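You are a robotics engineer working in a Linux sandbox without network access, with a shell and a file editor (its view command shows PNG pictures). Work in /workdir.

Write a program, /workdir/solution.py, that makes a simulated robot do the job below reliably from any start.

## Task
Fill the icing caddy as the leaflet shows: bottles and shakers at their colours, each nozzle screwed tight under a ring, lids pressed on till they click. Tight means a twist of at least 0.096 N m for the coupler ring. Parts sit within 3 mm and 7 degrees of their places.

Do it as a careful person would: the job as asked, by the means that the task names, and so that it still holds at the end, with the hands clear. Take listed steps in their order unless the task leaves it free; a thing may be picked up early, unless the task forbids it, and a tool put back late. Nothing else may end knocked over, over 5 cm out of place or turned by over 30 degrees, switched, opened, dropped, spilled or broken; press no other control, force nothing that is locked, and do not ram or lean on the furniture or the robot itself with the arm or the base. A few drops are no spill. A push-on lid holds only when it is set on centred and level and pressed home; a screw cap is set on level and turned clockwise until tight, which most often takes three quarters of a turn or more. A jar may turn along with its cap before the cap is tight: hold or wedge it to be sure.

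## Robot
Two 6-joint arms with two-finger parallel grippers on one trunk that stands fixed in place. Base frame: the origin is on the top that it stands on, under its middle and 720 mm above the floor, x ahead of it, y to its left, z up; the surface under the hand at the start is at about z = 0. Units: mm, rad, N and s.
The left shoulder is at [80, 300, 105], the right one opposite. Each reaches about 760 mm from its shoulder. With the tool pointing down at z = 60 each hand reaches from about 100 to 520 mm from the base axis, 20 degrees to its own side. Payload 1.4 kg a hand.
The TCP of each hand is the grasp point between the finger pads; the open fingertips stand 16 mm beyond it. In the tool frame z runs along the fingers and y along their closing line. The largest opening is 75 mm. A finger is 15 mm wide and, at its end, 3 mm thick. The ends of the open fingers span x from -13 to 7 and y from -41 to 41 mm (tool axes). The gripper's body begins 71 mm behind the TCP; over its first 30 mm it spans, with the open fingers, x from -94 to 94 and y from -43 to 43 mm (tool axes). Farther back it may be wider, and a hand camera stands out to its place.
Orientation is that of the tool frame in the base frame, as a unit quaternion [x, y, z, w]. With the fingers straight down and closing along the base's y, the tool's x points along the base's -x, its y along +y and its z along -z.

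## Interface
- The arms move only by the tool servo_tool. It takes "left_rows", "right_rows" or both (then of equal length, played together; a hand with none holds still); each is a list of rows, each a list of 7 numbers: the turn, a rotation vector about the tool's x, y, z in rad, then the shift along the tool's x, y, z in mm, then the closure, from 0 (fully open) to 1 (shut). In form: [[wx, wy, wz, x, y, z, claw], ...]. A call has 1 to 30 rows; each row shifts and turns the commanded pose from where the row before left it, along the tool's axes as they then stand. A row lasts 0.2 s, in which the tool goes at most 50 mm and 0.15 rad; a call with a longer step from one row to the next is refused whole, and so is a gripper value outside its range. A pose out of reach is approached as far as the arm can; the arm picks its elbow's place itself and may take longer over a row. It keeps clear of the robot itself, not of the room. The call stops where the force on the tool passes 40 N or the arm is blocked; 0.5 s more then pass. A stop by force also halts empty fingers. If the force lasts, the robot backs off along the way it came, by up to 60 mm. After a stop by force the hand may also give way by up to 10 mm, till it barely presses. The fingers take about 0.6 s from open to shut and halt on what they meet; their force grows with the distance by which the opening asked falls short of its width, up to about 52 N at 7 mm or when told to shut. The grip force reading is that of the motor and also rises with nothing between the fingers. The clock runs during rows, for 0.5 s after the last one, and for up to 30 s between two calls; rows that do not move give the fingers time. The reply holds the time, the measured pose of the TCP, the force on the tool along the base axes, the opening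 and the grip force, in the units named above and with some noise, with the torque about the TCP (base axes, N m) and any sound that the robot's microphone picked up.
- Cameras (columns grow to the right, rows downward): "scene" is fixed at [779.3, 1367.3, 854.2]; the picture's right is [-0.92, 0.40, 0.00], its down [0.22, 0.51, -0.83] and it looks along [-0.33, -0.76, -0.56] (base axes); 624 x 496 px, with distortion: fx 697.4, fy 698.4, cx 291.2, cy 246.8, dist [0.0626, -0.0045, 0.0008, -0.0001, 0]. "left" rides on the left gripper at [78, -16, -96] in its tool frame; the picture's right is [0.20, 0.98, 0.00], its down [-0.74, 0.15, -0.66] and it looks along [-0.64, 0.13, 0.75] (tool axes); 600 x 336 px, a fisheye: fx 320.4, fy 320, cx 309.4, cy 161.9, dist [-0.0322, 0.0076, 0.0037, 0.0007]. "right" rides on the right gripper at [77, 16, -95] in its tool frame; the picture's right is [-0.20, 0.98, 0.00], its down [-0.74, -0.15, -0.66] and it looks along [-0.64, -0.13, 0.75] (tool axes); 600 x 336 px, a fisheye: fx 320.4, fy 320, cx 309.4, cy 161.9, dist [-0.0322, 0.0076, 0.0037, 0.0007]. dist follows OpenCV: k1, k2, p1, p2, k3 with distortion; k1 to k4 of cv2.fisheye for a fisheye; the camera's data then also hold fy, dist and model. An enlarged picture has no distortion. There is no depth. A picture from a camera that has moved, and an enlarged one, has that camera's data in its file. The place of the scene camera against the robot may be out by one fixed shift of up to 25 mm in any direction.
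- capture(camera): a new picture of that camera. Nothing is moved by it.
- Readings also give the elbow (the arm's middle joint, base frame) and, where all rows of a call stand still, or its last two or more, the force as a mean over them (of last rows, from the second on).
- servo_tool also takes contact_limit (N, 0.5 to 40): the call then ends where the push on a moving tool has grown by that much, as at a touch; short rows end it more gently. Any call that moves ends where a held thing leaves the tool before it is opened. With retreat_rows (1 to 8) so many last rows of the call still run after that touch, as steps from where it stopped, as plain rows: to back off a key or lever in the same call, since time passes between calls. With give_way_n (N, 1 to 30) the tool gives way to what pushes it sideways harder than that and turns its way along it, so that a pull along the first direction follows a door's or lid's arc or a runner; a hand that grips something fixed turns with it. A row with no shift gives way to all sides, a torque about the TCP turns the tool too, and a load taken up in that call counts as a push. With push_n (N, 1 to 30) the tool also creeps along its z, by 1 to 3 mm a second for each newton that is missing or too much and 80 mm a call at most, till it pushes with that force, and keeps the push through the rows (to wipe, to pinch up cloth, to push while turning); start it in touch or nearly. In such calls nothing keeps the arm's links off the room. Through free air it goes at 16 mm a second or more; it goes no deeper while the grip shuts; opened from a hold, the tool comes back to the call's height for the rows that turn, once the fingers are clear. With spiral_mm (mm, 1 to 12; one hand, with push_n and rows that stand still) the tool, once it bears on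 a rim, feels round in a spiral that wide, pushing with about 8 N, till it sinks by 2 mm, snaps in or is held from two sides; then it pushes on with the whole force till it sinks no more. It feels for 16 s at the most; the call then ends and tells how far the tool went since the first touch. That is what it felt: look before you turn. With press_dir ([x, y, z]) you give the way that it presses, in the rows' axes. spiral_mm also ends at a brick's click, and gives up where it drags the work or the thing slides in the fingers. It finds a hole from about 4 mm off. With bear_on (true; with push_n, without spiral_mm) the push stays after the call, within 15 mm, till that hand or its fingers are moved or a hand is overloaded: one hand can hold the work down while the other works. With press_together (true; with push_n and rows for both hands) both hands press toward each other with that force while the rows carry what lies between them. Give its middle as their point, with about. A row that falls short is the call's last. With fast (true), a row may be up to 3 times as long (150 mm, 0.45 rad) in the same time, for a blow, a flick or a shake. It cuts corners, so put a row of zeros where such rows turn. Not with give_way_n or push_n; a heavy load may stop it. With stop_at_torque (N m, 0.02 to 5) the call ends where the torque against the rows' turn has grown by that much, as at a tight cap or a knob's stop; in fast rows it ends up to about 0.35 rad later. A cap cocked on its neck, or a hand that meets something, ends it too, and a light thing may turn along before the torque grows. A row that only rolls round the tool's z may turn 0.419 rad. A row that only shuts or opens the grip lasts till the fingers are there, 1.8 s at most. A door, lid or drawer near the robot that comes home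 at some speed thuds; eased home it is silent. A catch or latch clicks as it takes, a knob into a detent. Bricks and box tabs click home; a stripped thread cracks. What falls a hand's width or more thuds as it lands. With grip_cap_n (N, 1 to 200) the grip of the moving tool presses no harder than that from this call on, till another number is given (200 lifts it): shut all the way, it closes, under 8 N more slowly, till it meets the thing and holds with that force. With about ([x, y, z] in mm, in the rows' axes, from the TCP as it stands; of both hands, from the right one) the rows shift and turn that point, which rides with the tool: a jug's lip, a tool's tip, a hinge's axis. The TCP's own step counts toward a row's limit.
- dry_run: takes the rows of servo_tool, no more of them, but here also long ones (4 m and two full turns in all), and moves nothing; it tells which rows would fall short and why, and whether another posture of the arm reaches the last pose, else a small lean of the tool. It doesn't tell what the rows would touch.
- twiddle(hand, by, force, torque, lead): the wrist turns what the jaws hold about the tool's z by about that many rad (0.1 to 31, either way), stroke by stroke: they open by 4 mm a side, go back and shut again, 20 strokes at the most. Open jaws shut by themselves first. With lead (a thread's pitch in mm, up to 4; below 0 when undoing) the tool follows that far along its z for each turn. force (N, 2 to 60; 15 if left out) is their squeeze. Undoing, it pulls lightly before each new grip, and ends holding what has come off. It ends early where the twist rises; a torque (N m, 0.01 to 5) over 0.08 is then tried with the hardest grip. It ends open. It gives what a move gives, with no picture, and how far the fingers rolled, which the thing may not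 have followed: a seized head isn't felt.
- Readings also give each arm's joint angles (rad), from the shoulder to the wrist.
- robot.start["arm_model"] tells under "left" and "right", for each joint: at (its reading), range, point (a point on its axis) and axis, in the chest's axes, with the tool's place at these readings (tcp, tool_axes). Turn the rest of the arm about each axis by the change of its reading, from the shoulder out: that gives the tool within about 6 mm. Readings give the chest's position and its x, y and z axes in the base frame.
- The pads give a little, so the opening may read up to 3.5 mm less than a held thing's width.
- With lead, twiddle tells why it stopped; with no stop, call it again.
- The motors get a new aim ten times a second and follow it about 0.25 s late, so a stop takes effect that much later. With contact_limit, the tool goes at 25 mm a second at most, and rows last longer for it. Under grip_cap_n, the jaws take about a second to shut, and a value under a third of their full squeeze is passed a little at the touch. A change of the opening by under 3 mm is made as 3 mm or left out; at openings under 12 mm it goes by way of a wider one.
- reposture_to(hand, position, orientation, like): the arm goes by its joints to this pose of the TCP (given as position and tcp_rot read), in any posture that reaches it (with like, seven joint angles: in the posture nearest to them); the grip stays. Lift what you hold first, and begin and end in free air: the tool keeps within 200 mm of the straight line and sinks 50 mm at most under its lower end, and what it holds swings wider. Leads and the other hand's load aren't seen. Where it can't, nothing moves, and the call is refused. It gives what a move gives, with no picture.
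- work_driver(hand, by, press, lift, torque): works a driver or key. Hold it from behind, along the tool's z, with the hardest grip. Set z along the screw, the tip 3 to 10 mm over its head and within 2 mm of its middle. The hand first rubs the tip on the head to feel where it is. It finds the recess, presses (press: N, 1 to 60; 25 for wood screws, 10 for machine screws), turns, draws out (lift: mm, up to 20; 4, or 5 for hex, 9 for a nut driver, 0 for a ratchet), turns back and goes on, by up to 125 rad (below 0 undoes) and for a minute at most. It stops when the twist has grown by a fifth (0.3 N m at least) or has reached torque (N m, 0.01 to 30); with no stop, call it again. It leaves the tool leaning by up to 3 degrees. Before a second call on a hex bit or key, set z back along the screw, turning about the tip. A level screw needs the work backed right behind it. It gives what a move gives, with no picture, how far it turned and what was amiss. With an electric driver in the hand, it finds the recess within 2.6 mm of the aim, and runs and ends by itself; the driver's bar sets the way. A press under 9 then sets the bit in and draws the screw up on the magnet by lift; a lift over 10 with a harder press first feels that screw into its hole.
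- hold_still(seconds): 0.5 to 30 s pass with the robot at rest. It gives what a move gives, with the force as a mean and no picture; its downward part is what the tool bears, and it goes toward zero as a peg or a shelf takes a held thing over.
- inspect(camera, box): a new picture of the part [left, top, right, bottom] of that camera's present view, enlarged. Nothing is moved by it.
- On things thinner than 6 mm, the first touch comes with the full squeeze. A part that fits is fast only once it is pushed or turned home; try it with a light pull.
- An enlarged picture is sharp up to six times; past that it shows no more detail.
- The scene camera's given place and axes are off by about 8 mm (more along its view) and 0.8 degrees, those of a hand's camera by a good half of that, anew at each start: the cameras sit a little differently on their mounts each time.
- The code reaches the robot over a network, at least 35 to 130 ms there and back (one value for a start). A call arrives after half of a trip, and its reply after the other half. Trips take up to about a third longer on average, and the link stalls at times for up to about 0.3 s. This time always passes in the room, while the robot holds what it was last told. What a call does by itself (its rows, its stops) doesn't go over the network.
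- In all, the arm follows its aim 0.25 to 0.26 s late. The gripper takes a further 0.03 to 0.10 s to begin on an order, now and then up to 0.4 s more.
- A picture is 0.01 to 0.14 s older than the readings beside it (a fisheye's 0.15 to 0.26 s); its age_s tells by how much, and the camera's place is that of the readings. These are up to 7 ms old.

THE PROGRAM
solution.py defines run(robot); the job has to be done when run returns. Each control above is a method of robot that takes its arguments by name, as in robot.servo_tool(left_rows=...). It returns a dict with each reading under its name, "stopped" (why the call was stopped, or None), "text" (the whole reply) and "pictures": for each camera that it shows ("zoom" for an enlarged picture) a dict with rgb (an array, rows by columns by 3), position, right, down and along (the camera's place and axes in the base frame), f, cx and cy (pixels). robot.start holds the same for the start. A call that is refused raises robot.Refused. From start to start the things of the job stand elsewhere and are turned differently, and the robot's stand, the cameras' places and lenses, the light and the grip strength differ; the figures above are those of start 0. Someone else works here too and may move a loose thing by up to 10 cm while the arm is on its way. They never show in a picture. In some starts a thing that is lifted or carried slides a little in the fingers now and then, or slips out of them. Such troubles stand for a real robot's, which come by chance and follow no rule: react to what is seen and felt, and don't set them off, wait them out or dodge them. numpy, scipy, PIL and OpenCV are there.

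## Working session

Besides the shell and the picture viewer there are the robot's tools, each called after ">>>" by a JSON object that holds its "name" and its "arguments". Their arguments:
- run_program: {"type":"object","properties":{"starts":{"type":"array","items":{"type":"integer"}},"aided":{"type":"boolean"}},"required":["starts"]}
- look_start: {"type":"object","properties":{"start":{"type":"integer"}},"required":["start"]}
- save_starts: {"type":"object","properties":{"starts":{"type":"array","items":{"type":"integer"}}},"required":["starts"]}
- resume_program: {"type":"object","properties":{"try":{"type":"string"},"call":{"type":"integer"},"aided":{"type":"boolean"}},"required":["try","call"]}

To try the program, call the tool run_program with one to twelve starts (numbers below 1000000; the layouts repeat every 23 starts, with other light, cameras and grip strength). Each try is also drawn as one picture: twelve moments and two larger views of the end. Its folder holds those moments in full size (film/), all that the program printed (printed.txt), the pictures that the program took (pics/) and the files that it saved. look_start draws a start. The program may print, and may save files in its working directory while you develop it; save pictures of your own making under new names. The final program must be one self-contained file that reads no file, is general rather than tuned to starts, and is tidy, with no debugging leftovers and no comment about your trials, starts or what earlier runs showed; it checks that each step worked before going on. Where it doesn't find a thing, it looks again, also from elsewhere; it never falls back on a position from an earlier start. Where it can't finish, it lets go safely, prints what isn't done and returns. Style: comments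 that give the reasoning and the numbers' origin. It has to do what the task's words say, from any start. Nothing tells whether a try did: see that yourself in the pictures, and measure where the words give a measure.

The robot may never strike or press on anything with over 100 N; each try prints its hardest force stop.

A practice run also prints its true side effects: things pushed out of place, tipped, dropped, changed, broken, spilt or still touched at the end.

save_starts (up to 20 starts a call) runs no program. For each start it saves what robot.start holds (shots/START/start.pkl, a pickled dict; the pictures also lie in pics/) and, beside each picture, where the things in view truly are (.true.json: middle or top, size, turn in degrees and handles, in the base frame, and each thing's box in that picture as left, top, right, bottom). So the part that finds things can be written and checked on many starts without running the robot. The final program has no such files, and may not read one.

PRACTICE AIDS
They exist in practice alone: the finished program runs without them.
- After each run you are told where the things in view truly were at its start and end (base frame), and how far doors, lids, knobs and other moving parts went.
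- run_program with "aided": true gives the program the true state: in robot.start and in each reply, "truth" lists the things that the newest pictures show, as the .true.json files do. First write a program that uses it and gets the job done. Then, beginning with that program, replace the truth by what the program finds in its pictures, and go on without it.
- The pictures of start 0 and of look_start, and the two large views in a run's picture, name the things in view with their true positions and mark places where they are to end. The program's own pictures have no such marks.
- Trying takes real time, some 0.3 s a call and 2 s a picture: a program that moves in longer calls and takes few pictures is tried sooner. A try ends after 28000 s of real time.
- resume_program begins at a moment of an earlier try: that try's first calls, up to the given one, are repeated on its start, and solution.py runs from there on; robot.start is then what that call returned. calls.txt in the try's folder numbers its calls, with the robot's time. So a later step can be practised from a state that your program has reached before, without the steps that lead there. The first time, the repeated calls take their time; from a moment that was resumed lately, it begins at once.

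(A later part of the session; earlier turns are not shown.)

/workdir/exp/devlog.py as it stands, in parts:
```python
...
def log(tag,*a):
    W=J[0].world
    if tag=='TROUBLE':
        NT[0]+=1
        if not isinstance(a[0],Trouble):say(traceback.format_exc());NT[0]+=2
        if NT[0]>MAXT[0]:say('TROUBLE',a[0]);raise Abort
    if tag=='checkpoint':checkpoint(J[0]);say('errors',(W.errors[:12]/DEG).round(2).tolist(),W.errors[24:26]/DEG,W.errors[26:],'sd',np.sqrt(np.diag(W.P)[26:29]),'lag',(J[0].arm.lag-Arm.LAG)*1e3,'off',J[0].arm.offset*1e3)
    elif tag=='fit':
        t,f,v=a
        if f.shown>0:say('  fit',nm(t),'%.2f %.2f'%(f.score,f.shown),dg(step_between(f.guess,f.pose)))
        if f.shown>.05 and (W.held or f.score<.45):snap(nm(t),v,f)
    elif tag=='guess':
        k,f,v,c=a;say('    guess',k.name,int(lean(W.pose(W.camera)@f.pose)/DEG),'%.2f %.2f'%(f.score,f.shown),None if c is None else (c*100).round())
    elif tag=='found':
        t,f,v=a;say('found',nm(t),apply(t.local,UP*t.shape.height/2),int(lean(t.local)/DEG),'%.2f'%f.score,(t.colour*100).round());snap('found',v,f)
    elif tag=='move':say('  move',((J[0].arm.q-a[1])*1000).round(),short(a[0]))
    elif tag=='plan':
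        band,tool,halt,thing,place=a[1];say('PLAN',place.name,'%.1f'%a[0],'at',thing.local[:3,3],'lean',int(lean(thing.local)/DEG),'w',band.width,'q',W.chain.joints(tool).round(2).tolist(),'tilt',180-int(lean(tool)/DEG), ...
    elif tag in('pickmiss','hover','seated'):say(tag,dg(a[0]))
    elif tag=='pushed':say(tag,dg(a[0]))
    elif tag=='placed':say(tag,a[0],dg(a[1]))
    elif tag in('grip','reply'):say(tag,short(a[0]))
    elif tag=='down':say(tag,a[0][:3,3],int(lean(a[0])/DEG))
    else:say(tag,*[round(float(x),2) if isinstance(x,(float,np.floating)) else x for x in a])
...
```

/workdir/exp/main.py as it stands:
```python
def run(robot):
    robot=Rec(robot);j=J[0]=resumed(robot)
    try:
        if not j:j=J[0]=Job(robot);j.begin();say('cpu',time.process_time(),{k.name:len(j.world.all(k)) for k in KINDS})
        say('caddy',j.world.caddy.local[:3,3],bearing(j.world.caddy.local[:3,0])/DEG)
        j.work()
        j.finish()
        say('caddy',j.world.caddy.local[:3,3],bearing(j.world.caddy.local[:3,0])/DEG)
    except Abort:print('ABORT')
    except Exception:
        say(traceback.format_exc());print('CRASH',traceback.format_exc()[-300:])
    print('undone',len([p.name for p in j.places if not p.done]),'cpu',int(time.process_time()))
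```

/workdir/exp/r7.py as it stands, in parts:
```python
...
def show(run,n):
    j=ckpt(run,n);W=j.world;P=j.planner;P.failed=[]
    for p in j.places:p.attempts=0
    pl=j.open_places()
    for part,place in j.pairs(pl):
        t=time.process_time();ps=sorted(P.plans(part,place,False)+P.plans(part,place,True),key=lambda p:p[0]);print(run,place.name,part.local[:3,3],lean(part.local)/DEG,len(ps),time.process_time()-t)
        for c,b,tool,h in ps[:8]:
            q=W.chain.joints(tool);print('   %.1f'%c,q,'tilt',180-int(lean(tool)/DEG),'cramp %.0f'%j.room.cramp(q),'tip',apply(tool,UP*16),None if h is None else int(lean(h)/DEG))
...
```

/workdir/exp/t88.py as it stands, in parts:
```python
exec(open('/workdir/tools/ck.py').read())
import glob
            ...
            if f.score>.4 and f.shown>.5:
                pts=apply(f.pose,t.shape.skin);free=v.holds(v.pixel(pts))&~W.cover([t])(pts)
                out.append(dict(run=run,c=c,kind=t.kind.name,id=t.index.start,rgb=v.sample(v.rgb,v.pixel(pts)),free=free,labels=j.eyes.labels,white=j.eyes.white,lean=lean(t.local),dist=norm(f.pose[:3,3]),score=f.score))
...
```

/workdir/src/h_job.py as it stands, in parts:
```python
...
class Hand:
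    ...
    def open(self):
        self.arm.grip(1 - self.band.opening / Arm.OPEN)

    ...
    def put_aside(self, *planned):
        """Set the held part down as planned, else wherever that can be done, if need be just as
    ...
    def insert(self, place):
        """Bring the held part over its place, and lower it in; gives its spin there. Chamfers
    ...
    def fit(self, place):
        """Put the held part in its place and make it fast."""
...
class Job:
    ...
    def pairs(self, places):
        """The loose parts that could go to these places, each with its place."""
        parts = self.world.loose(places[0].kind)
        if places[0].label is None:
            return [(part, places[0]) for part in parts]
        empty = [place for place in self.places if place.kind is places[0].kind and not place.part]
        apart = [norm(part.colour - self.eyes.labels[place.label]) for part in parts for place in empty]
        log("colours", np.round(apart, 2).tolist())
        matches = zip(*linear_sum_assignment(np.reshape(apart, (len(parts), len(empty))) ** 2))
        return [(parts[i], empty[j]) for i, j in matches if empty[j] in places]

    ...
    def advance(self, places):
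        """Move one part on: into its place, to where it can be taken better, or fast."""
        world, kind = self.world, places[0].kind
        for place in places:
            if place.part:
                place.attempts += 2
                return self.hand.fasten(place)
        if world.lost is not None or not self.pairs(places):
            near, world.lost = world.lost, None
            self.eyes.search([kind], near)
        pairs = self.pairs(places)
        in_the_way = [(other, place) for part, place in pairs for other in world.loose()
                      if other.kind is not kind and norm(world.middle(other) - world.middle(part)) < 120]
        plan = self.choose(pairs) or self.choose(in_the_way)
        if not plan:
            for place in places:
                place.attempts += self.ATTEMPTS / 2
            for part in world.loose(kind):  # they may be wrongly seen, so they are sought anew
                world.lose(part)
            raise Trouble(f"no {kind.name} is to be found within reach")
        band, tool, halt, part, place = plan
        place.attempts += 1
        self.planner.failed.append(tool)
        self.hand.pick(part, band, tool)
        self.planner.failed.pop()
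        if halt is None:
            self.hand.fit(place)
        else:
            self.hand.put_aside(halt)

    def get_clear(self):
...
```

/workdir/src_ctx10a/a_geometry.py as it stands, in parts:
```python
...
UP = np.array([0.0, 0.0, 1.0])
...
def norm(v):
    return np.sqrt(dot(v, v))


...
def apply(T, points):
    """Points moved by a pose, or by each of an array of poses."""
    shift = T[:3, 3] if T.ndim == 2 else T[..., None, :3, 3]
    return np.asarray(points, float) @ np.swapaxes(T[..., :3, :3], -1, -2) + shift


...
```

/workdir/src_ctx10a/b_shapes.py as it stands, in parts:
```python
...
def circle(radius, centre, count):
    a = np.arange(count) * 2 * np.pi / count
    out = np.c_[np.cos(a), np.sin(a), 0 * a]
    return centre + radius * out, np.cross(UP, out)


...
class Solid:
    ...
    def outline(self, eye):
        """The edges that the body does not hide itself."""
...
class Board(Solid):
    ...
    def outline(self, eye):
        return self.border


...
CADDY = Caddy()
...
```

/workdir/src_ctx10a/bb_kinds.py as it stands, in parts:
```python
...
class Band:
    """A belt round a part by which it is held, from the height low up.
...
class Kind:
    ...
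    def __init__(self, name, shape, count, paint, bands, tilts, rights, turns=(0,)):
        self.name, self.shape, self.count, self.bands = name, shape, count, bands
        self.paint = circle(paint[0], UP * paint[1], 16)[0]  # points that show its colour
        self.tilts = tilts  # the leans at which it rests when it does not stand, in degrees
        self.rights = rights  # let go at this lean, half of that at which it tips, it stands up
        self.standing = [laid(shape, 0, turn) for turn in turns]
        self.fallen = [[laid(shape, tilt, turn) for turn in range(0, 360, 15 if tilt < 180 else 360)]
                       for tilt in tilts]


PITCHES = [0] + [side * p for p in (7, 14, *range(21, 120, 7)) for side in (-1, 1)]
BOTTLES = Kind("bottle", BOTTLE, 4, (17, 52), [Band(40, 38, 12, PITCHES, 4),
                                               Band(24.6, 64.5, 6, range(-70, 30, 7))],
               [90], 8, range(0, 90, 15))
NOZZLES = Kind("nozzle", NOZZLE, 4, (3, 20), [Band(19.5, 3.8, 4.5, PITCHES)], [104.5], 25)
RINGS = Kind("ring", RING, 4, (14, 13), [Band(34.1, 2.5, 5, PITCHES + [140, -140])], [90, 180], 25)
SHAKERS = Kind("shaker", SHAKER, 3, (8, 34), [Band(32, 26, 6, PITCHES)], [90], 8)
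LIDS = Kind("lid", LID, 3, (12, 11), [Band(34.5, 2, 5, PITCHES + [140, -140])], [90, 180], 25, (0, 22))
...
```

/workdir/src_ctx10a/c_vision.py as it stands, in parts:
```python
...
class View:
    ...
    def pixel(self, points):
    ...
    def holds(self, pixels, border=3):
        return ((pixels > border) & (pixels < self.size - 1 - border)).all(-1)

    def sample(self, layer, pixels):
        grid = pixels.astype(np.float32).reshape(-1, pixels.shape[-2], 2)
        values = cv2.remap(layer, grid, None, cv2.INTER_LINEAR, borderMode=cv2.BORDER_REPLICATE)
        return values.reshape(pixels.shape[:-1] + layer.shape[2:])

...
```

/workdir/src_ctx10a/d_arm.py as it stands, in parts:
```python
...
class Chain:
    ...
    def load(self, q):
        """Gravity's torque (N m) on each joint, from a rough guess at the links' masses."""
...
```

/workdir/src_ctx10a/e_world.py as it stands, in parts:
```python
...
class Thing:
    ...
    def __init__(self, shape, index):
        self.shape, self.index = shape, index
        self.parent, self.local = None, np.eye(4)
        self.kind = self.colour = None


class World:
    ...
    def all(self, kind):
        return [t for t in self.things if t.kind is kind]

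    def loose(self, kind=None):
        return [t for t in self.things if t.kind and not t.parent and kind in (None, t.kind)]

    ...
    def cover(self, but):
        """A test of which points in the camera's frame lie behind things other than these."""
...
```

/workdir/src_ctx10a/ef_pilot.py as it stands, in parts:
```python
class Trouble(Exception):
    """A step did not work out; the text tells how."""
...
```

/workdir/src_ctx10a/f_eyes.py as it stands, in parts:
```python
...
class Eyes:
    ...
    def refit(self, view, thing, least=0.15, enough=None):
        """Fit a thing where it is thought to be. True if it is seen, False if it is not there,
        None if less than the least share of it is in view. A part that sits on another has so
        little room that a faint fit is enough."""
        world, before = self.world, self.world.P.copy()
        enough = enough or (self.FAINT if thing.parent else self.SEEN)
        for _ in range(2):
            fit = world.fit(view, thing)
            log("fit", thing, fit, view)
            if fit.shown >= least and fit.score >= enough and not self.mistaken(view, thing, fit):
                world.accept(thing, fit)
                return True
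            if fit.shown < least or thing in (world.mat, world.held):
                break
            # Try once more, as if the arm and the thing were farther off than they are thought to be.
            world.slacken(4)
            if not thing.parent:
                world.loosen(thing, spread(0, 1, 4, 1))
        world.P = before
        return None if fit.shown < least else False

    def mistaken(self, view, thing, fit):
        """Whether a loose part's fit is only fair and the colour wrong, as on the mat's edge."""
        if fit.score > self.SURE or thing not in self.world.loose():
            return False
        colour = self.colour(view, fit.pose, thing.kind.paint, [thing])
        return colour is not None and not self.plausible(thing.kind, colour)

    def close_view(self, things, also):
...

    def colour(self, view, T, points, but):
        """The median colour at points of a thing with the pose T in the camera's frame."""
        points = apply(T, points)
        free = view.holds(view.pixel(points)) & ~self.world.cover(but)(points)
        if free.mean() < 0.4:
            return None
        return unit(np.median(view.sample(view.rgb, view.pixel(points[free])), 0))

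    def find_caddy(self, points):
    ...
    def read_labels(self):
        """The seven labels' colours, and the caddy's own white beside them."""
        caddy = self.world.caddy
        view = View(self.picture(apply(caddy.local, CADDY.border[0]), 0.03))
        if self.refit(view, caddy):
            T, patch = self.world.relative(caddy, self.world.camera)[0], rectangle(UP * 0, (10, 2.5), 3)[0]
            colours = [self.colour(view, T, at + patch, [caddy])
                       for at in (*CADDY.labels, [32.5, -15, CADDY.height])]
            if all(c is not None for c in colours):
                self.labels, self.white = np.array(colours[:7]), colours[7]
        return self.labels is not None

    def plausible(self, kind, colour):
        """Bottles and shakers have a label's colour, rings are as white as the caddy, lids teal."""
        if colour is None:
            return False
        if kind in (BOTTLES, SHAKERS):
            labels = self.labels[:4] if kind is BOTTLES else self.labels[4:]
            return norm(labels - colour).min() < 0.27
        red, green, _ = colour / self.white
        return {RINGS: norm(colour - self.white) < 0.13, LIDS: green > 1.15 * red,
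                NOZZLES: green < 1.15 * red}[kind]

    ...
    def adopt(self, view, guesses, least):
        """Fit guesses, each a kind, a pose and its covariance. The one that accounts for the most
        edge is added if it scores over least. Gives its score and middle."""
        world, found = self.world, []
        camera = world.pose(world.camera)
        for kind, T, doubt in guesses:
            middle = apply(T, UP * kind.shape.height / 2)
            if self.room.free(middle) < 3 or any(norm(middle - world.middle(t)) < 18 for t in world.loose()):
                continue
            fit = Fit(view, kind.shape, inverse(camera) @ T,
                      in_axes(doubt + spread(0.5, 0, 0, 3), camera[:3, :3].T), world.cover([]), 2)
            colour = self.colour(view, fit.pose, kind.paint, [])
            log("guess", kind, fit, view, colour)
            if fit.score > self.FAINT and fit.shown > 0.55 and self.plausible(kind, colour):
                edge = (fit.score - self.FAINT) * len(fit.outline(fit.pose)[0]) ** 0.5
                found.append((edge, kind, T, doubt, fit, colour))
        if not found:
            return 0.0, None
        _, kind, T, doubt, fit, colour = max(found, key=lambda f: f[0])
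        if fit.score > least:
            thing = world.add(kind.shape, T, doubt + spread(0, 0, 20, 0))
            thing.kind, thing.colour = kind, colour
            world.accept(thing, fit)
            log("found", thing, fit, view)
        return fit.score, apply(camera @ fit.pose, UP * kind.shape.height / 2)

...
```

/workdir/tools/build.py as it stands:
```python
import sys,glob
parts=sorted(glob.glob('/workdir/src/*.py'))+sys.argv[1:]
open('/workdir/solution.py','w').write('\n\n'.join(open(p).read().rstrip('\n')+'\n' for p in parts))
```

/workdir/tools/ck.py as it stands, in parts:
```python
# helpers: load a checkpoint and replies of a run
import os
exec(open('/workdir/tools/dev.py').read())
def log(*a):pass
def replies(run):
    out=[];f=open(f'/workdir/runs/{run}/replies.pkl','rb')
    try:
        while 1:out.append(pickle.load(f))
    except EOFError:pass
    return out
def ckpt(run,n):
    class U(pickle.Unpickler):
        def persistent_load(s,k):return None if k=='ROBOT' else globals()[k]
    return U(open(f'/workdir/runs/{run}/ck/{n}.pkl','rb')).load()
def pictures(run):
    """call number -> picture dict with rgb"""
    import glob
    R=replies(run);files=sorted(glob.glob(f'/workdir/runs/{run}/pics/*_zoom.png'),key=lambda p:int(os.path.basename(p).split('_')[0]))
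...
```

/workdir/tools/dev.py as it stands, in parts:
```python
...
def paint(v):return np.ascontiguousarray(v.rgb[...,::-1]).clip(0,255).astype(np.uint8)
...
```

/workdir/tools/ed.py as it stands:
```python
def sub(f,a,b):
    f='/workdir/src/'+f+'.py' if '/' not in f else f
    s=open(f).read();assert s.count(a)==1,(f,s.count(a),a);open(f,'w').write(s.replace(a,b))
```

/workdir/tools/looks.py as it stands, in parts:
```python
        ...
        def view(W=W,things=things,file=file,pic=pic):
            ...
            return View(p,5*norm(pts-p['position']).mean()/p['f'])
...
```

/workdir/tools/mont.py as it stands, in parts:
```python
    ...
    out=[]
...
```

```bash
cd /workdir; export OPENBLAS_NUM_THREADS=1; sed -i 's/pts=apply(f.pose,t.shape.skin)/pts=apply(f.pose,GRID)/; s/^out=\[\]/out=[];GRID=np.array([(r*np.cos(a),r*np.sin(a),z) for r in (4,8,12,17) for z in range(4,57,4) for a in np.arange(16)*np.pi\/8])/' exp/t88.py; timeout 570 python3 exp/t88.py | tail -1; cat > exp/t89.py <<'E'
import pickle,numpy as np,collections,sys
from scipy.optimize import linear_sum_assignment as lsa
np.set_printoptions(precision=0,suppress=True,linewidth=200)
D=pickle.load(open('/workdir/exp/cols.pkl','rb'))
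RZ=np.array([(r,z) for r in (4,8,12,17) for z in range(4,57,4) for a in range(16)])
def unit(v):return v/np.linalg.norm(v,axis=-1,keepdims=True)
def ev(kind,sl,r,zs,pc):
    m=np.isin(RZ[:,0],r)&np.isin(RZ[:,1],zs)
    G=collections.defaultdict(list);G2=collections.defaultdict(list)
    for d in D:
        f=d['free']&m
        if d['kind']==kind and f.sum()>.4*m.sum():
            c=unit(d['rgb'][f])
            a=np.percentile(np.linalg.norm(c[:,None]-d['labels'][sl],axis=2),pc,axis=0) if pc else np.linalg.norm(unit(np.median(d['rgb'][f],0))-d['labels'][sl],axis=1)
            G[d['run'],d['id']].append(a)
            G2[d['run'],d['id']].append(np.percentile(np.linalg.norm(unit(d['rgb'][d['free']])[:,None]-d['labels'][sl],axis=2),10,axis=0))
    by=collections.defaultdict(list)
    for run in {k[0] for k in G}:
        ks=[k for k in G if k[0]==run];M=np.array([np.median(G2[k],0) for k in ks])
        for i,jx in zip(*lsa(M**2)):by[jx]+=G[ks[i]]
    print(kind,r,zs,pc)
    for jx in sorted(by):
        A=np.array(by[jx])*100;print('   ',jx,len(A),'min',A.min(0),'med',np.median(A,0),'max',A.max(0),'wrong',(A.argmin(1)!=jx).sum())
S=('shaker',slice(4,7));B=('bottle',slice(0,4))
ev(*S,[8],[32,36],0);ev(*S,[8],[52],0);ev(*S,[8],[12,20,28,52],0);ev(*S,[8],[12,20,28,52],20);ev(*S,[4],[12,20,28,52],0);ev(*S,[8],[16,24,52],25);ev(*B,[17],[52],0);ev(*B,[17],[28,40,52],0);ev(*B,[17],[28,40,52],25)
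E
python3 exp/t89.py
```

```text
039_start99 753
shaker [8] [32, 36] 0
    0 121 min [ 0. 20.  1.] med [ 9. 48. 24.] max [46. 55. 33.] wrong 46
    1 138 min [43.  0. 12.] med [54.  3. 32.] max [61. 24. 38.] wrong 6
    2 79 min [23. 21.  3.] med [34. 32. 10.] max [52. 43. 19.] wrong 0
shaker [8] [52] 0
    0 118 min [ 0. 19.  9.] med [ 2. 52. 30.] max [51. 54. 33.] wrong 7
    1 121 min [39.  1. 14.] med [56.  2. 33.] max [61. 25. 38.] wrong 23
    2 77 min [22. 19.  0.] med [28. 38.  7.] max [53. 42. 21.] wrong 2
shaker [8] [12, 20, 28, 52] 0
    0 121 min [ 1. 26.  9.] med [ 4. 51. 29.] max [35. 54. 32.] wrong 7
    1 137 min [38.  0. 14.] med [54.  2. 32.] max [61. 21. 38.] wrong 5
    2 79 min [23. 22.  1.] med [29. 39.  6.] max [45. 42. 15.] wrong 0
shaker [8] [12, 20, 28, 52] 20
    0 121 min [ 1. 20.  9.] med [ 2. 30. 17.] max [17. 52. 31.] wrong 3
    1 137 min [39.  1. 11.] med [48.  2. 18.] max [61. 11. 37.] wrong 0
    2 79 min [22. 19.  2.] med [27. 27.  6.] max [43. 40. 12.] wrong 0
shaker [4] [12, 20, 28, 52] 0
    0 121 min [ 1. 23.  6.] med [ 4. 51. 28.] max [38. 55. 32.] wrong 8
    1 138 min [39.  0. 11.] med [54.  3. 32.] max [61. 24. 38.] wrong 13
    2 79 min [23. 22.  2.] med [30. 38.  8.] max [48. 43. 17.] wrong 0
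shaker [8] [16, 24, 52] 25
    0 121 min [ 1. 21.  9.] med [ 2. 48. 23.] max [18. 52. 31.] wrong 3
    1 138 min [39.  1. 14.] med [49.  2. 22.] max [61. 12. 38.] wrong 0
    2 79 min [21. 19.  2.] med [27. 33.  6.] max [43. 40. 13.] wrong 0
bottle [17] [52] 0
    0 96 min [ 0. 48. 45. 17.] med [ 2. 56. 50. 20.] max [ 7. 61. 53. 24.] wrong 0
    1 85 min [29.  1. 33. 46.] med [42. 13. 39. 57.] max [58. 22. 47. 71.] wrong 0
    2 128 min [40. 35.  0. 41.] med [50. 48.  3. 49.] max [54. 54. 13. 53.] wrong 0
    3 103 min [14. 56. 41.  0.] med [25. 72. 51.  6.] max [32. 80. 57. 14.] wrong 0
bottle [17] [28, 40, 52] 0
    0 96 min [ 0. 43. 41. 16.] med [ 2. 55. 49. 20.] max [10. 60. 52. 29.] wrong 0
    1 85 min [29.  4. 33. 48.] med [42. 13. 39. 57.] max [57. 22. 45. 69.] wrong 0
    2 128 min [38. 40.  1. 36.] med [47. 50.  5. 46.] max [52. 59. 15. 52.] wrong 0
    3 103 min [13. 61. 43.  0.] med [27. 75. 53.  7.] max [35. 83. 59. 17.] wrong 0
bottle [17] [28, 40, 52] 25
    0 96 min [ 1. 34. 28. 11.] med [ 3. 50. 44. 18.] max [10. 57. 51. 23.] wrong 0
    1 85 min [20.  2. 29. 35.] med [30.  5. 32. 43.] max [38. 15. 36. 51.] wrong 0
    2 128 min [21. 38.  1. 31.] med [36. 44.  4. 36.] max [48. 51. 11. 44.] wrong 0
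    3 103 min [15. 47. 34.  3.] med [23. 67. 47.  8.] max [28. 78. 54. 15.] wrong 0
```

```bash
cd /workdir; export OPENBLAS_NUM_THREADS=1; cat > /tmp/e1.py <<'E'
import sys;sys.path.insert(0,'/workdir/tools')
from ed import sub
sub('bb_kinds','''        self.paint = circle(paint[0], UP * paint[1], 16)[0]  # points that show its colour
''','''        # Points that show its colour, given as a radius and heights.
        self.paint = np.vstack([circle(paint[0], UP * z, 16)[0] for z in paint[1:]])
''')
sub('bb_kinds','BOTTLE, 4, (17, 52), [Band(40, 38, 12, PITCHES, 4),\n                                               Band(24.6, 64.5, 6, range(-70, 30, 7))],\n               [90], 8, range(0, 90, 15))',
 'BOTTLE, 4, (17, 28, 40, 52),\n               [Band(40, 38, 12, PITCHES, 4), Band(24.6, 64.5, 6, range(-70, 30, 7))], [90], 8, range(0, 90, 15))')
sub('bb_kinds','SHAKER, 3, (8, 34)','SHAKER, 3, (8, 16, 24, 52)')
sub('e_world','''        self.kind = self.colour = None
''','''        self.kind = None
        self.unlike = []  # for each time that its colour was seen, how far that lay from each label's
''')
sub('f_eyes','''                world.accept(thing, fit)
                return True
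            if fit.shown < least''','''                self.accept(view, thing, fit)
                return True
            if fit.shown < least''')
sub('f_eyes','''        colour = self.colour(view, fit.pose, thing.kind.paint, [thing])
        return colour is not None and not self.plausible(thing.kind, colour)
''','''        tints = self.tints(view, fit.pose, thing.kind.paint, [thing])
        return tints is not None and not self.plausible(thing.kind, tints)

    def accept(self, view, thing, fit):
        """Take in a fit, and what it shows of a part's colour."""
        self.world.accept(thing, fit)
        if thing.kind in (BOTTLES, SHAKERS):
            tints = self.tints(view, fit.pose, thing.kind.paint, [thing])
            if tints is not None:
                thing.unlike.append(self.unlike(tints))
''')
sub('f_eyes','''    def colour(self, view, T, points, but):
        """The median colour at points of a thing with the pose T in the camera's frame."""
        points = apply(T, points)
        free = view.holds(view.pixel(points)) & ~self.world.cover(but)(points)
        if free.mean() < 0.4:
            return None
        return unit(np.median(view.sample(view.rgb, view.pixel(points[free])), 0))
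''','''    def tints(self, view, T, points, but):
        """The colours, bar their brightness, at points of a thing with the pose T in the camera's
        frame. None if too few of the points show."""
        points = apply(T, points)
        free = view.holds(view.pixel(points)) & ~self.world.cover(but)(points)
        return unit(view.sample(view.rgb, view.pixel(points[free]))) if free.mean() > 0.4 else None

    def unlike(self, tints):
        """How far a part's colour lies from each label's. Red mixed with a white neck, with glare
        or with the mat that shows through looks brown, so the best quarter of the points counts."""
        return np.quantile(norm(tints[:, None] - self.labels), 0.25, 0)
''')
sub('f_eyes','''            colours = [self.colour(view, T, at + patch, [caddy])
                       for at in (*CADDY.labels, [32.5, -15, CADDY.height])]
            if all(c is not None for c in colours):
                self.labels, self.white = np.array(colours[:7]), colours[7]
''','''            patches = [self.tints(view, T, at + patch, [caddy])
                       for at in (*CADDY.labels, [32.5, -15, CADDY.height])]
            if all(tints is not None for tints in patches):
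                colours = unit([np.median(tints, 0) for tints in patches])
                self.labels, self.white = colours[:7], colours[7]
''')
sub('f_eyes','''    def plausible(self, kind, colour):
        """Bottles and shakers have a label's colour, rings are as white as the caddy, lids teal."""
        if colour is None:
            return False
        if kind in''','''    def plausible(self, kind, tints):
        """Bottles and shakers have a label's colour, rings are as white as the caddy, lids teal."""
        if tints is None:
            return False
        colour = unit(np.median(tints, 0))
        if kind in''')
sub('f_eyes','''            colour = self.colour(view, fit.pose, kind.paint, [])
            log("guess", kind, fit, view, colour)
            if fit.score > self.FAINT and fit.shown > 0.55 and self.plausible(kind, colour):
                edge = (fit.score - self.FAINT) * len(fit.outline(fit.pose)[0]) ** 0.5
                found.append((edge, kind, T, doubt, fit, colour))
''','''            tints = self.tints(view, fit.pose, kind.paint, [])
            log("guess", kind, fit, view, tints)
            if fit.score > self.FAINT and fit.shown > 0.55 and self.plausible(kind, tints):
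                edge = (fit.score - self.FAINT) * len(fit.outline(fit.pose)[0]) ** 0.5
                found.append((edge, kind, T, doubt, fit, tints))
''')
sub('f_eyes','''        _, kind, T, doubt, fit, colour = max(found''','''        _, kind, T, doubt, fit, tints = max(found''')
sub('f_eyes','''            thing.kind, thing.colour = kind, colour
''','''            thing.kind, thing.unlike = kind, [self.unlike(tints)]
''')
sub('h_job','''        """The loose parts that could go to these places, each with its place."""
        parts = self.world.loose(places[0].kind)
''','''        """The parts, loose or in the hand, that could go to these places, each with its place."""
        parts = [part for part in self.world.all(places[0].kind) if part.parent in (None, self.world.hand)]
''')
sub('h_job','''        apart = [norm(part.colour - self.eyes.labels[place.label]) for part in parts for place in empty]
''','''        apart = [np.median(part.unlike, 0)[place.label] for part in parts for place in empty]
''')
sub('h_job','''        if halt is None:
            self.hand.fit(place)
        else:
            self.hand.put_aside(halt)
''','''        if halt is not None:
            self.hand.put_aside(halt)
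        elif (part, place) in self.pairs(places):
            self.hand.fit(place)
        else:
            raise Trouble(f"a {kind.name} has another colour than it seemed to have from afar")
''')
E
python3 /tmp/e1.py; sed -i "s/None if c is None else (c\*100).round()/None if c is None else (np.median(c,0)*100).round()/; s/(t.colour\*100).round()/(t.unlike[0]*100).round()/" exp/devlog.py; grep -n "\.colour" src/* exp/devlog.py; ls runs | head -20 | paste -sd' '; find . -iname "*leaf*" | head
```

```text
003_start2 004_start3 005_start3 006_start20 007_start2 007_start3 007_start8 008_start2 008_start3 009_start0 009_start2 009_start3 010_start2 010_start3 011_start0 011_start2 012_start0 012_start14 012_start18 012_start2
```

```bash
cd /workdir; ls runs | head -3; ls -d runs/00* ; ls runs/003_start2/pics | head; ls /workdir; ls /workdir/*.png /workdir/notes* 2>/dev/null
```

```text
003_start2
004_start3
005_start3
runs/003_start2
runs/004_start3
runs/005_start3
runs/006_start20
runs/007_start2
runs/007_start3
runs/007_start8
runs/008_start2
runs/008_start3
runs/009_start0
runs/009_start2
runs/009_start3
000_left.json
000_left.png
000_right.json
000_right.png
000_scene.json
000_scene.png
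001_zoom.json
001_zoom.png
002_zoom.json
002_zoom.png
exp
pics
runs
shots
solution.py
src
src_ctx10a
src_ctx5
src_ctx6
src_ctx8a
src_ctx9
start0
tools
v
```

```bash
cd /workdir; ls v | head -40 | paste -sd' '; ls pics | head
```

```text
a.png b.png c.png left.png right.png
```

View /workdir/runs/003_start2/pics/001_zoom.png

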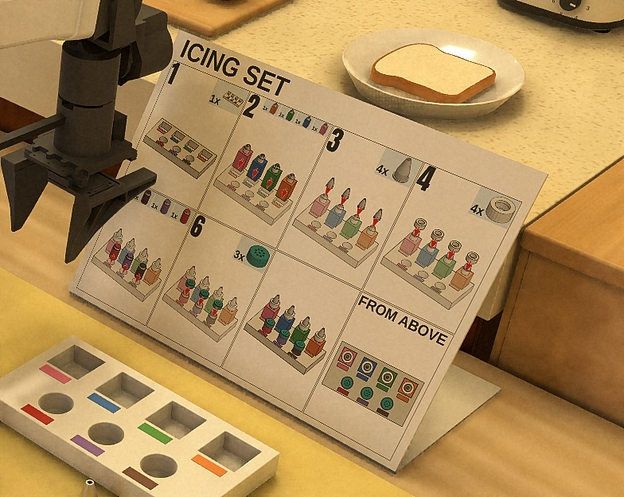

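```bash
cd /workdir; python3 tools/mont.py /tmp/m.png 2 1.4 shots/20/pics/*scene.png runs/038_start89/film/00_0s.png 2>&1 | tail -1; ls shots/20 shots/20/pics; python3 - <<'E'
import json,glob
for f in glob.glob('/workdir/shots/20/pics/*scene*.true.json'):
    d=json.load(open(f))
    for t in (d if isinstance(d,list) else d.get('things',d)):print({k:v for k,v in t.items() if k!='box'})
E
```

```text
shots/20:
pics
start.pkl

shots/20/pics:
000_left.json
000_left.png
000_left.true.json
000_right.json
000_right.png
000_right.true.json
000_scene.json
000_scene.png
000_scene.true.json
{'name': 'sprinkle shaker', 'centre': [776.0, 185.0, 26.0], 'size': [32.0, 32.0, 52.0], 'yaw': -135.0, 'tilt': 0, 'foot_top_z': [0.0, 52.0]}
{'name': 'icing bottle', 'centre': [689.0, -18.0, 49.0], 'size': [40.0, 40.0, 86.0], 'yaw': 102.0, 'tilt': 0, 'foot_top_z': [6.0, 92.0]}
{'name': 'icing nozzle', 'centre': [487.0, 189.0, 16.0], 'size': [24.0, 22.0, 32.0], 'yaw': 23.0, 'tilt': 0, 'foot_top_z': [0.0, 32.0]}
{'name': 'icing bottle', 'centre': [705.0, -125.0, 49.0], 'size': [40.0, 40.0, 86.0], 'yaw': 180.0, 'tilt': 0, 'foot_top_z': [6.0, 92.0]}
{'name': 'icing bottle', 'centre': [788.0, -28.0, 49.0], 'size': [40.0, 40.0, 86.0], 'yaw': -114.0, 'tilt': 0, 'foot_top_z': [6.0, 92.0]}
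{'name': 'icing nozzle', 'centre': [336.0, 165.0, 16.0], 'size': [24.0, 22.0, 32.0], 'yaw': 128.0, 'tilt': 0, 'foot_top_z': [0.0, 32.0]}
{'name': 'icing bottle', 'centre': [780.0, -109.0, 49.0], 'size': [40.0, 40.0, 86.0], 'yaw': -105.0, 'tilt': 0, 'foot_top_z': [6.0, 92.0]}
{'name': 'icing nozzle', 'centre': [214.0, 188.0, 16.0], 'size': [24.0, 22.0, 32.0], 'yaw': 31.0, 'tilt': 0, 'foot_top_z': [0.0, 32.0]}
{'name': 'sprinkle shaker', 'centre': [774.0, 82.0, 32.0], 'size': [32.0, 32.0, 52.0], 'yaw': -87.0, 'tilt': 0, 'foot_top_z': [6.0, 58.0]}
{'name': 'sprinkle shaker', 'centre': [618.0, 268.0, 26.0], 'size': [32.0, 32.0, 52.0], 'yaw': 38.0, 'tilt': 0, 'foot_top_z': [0.0, 52.0]}
{'name': 'coupler ring', 'centre': [185.0, -10.0, 14.0], 'size': [34.0, 34.0, 15.0], 'yaw': -180.0, 'tilt': 0, 'foot_top_z': [6.0, 21.0]}
{'name': 'coupler ring', 'centre': [115.0, -10.0, 14.0], 'size': [34.0, 34.0, 15.0], 'yaw': -180.0, 'tilt': 0, 'foot_top_z': [6.0, 21.0]}
{'name': 'coupler ring', 'centre': [135.0, 110.0, 11.0], 'size': [34.0, 34.0, 15.0], 'yaw': -4.0, 'tilt': 14, 'foot_top_z': [0.0, 23.0]}
{'name': 'coupler ring', 'centre': [115.0, 60.0, 14.0], 'size': [34.0, 34.0, 15.0], 'yaw': -180.0, 'tilt': 0, 'foot_top_z': [6.0, 21.0]}
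{'name': 'shaker lid', 'centre': [185.0, -80.0, 13.0], 'size': [34.0, 34.0, 13.0], 'yaw': -180.0, 'tilt': 0, 'foot_top_z': [6.0, 19.0]}
{'name': 'shaker lid', 'centre': [110.0, -98.0, 13.0], 'size': [34.0, 34.0, 13.0], 'yaw': 28.0, 'tilt': 0, 'foot_top_z': [6.0, 19.0]}
```

View /tmp/m.png

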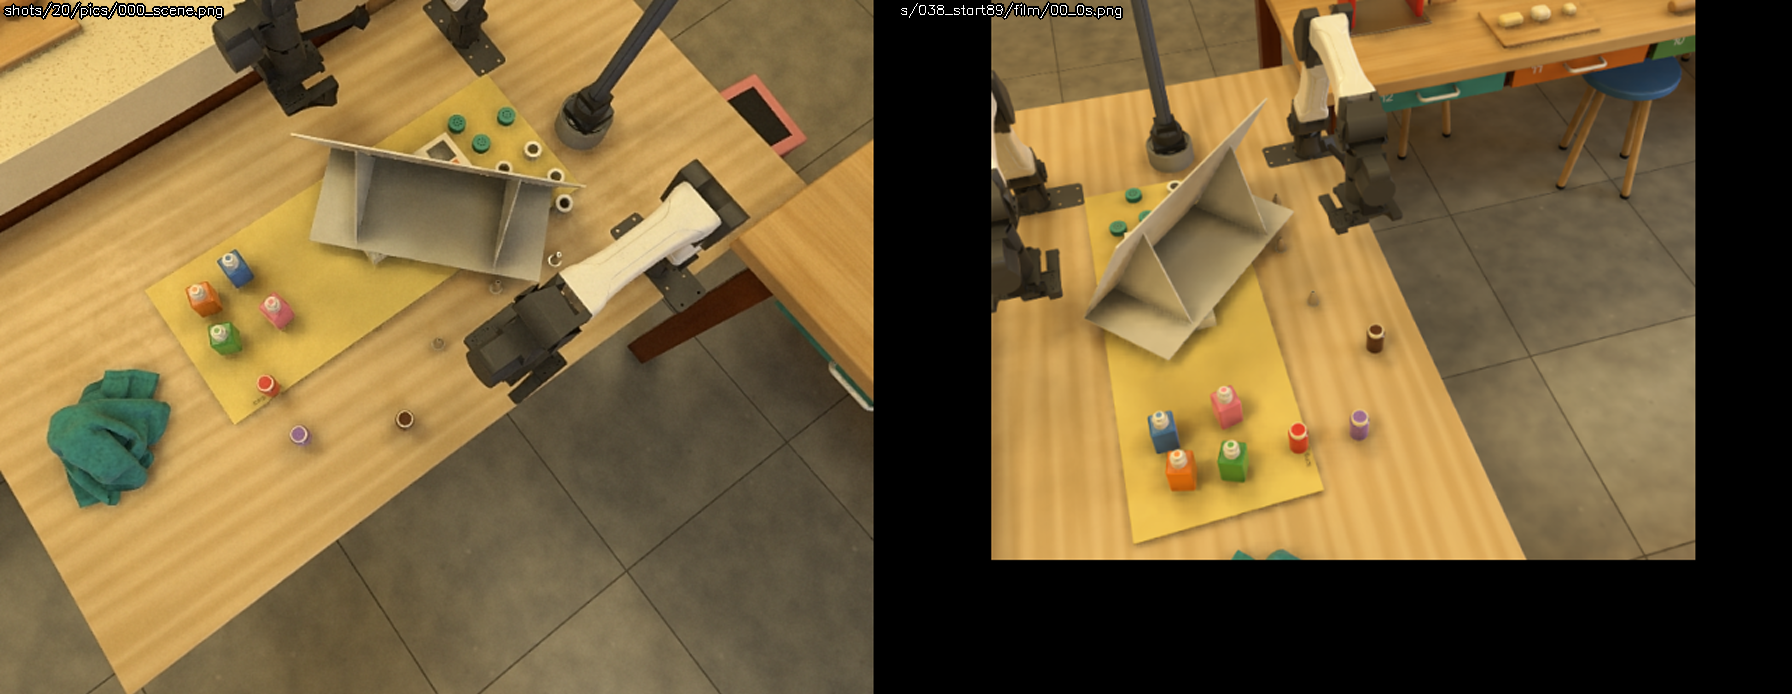

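```bash
cd /workdir; python3 tools/build.py exp/devlog.py exp/main.py; python3 tools/lint.py; cp -r src src_ctx11a
```

```text
attr? P copy 1395
unused ['__getattr__', 'persistent_id', 'persistent_load']
```

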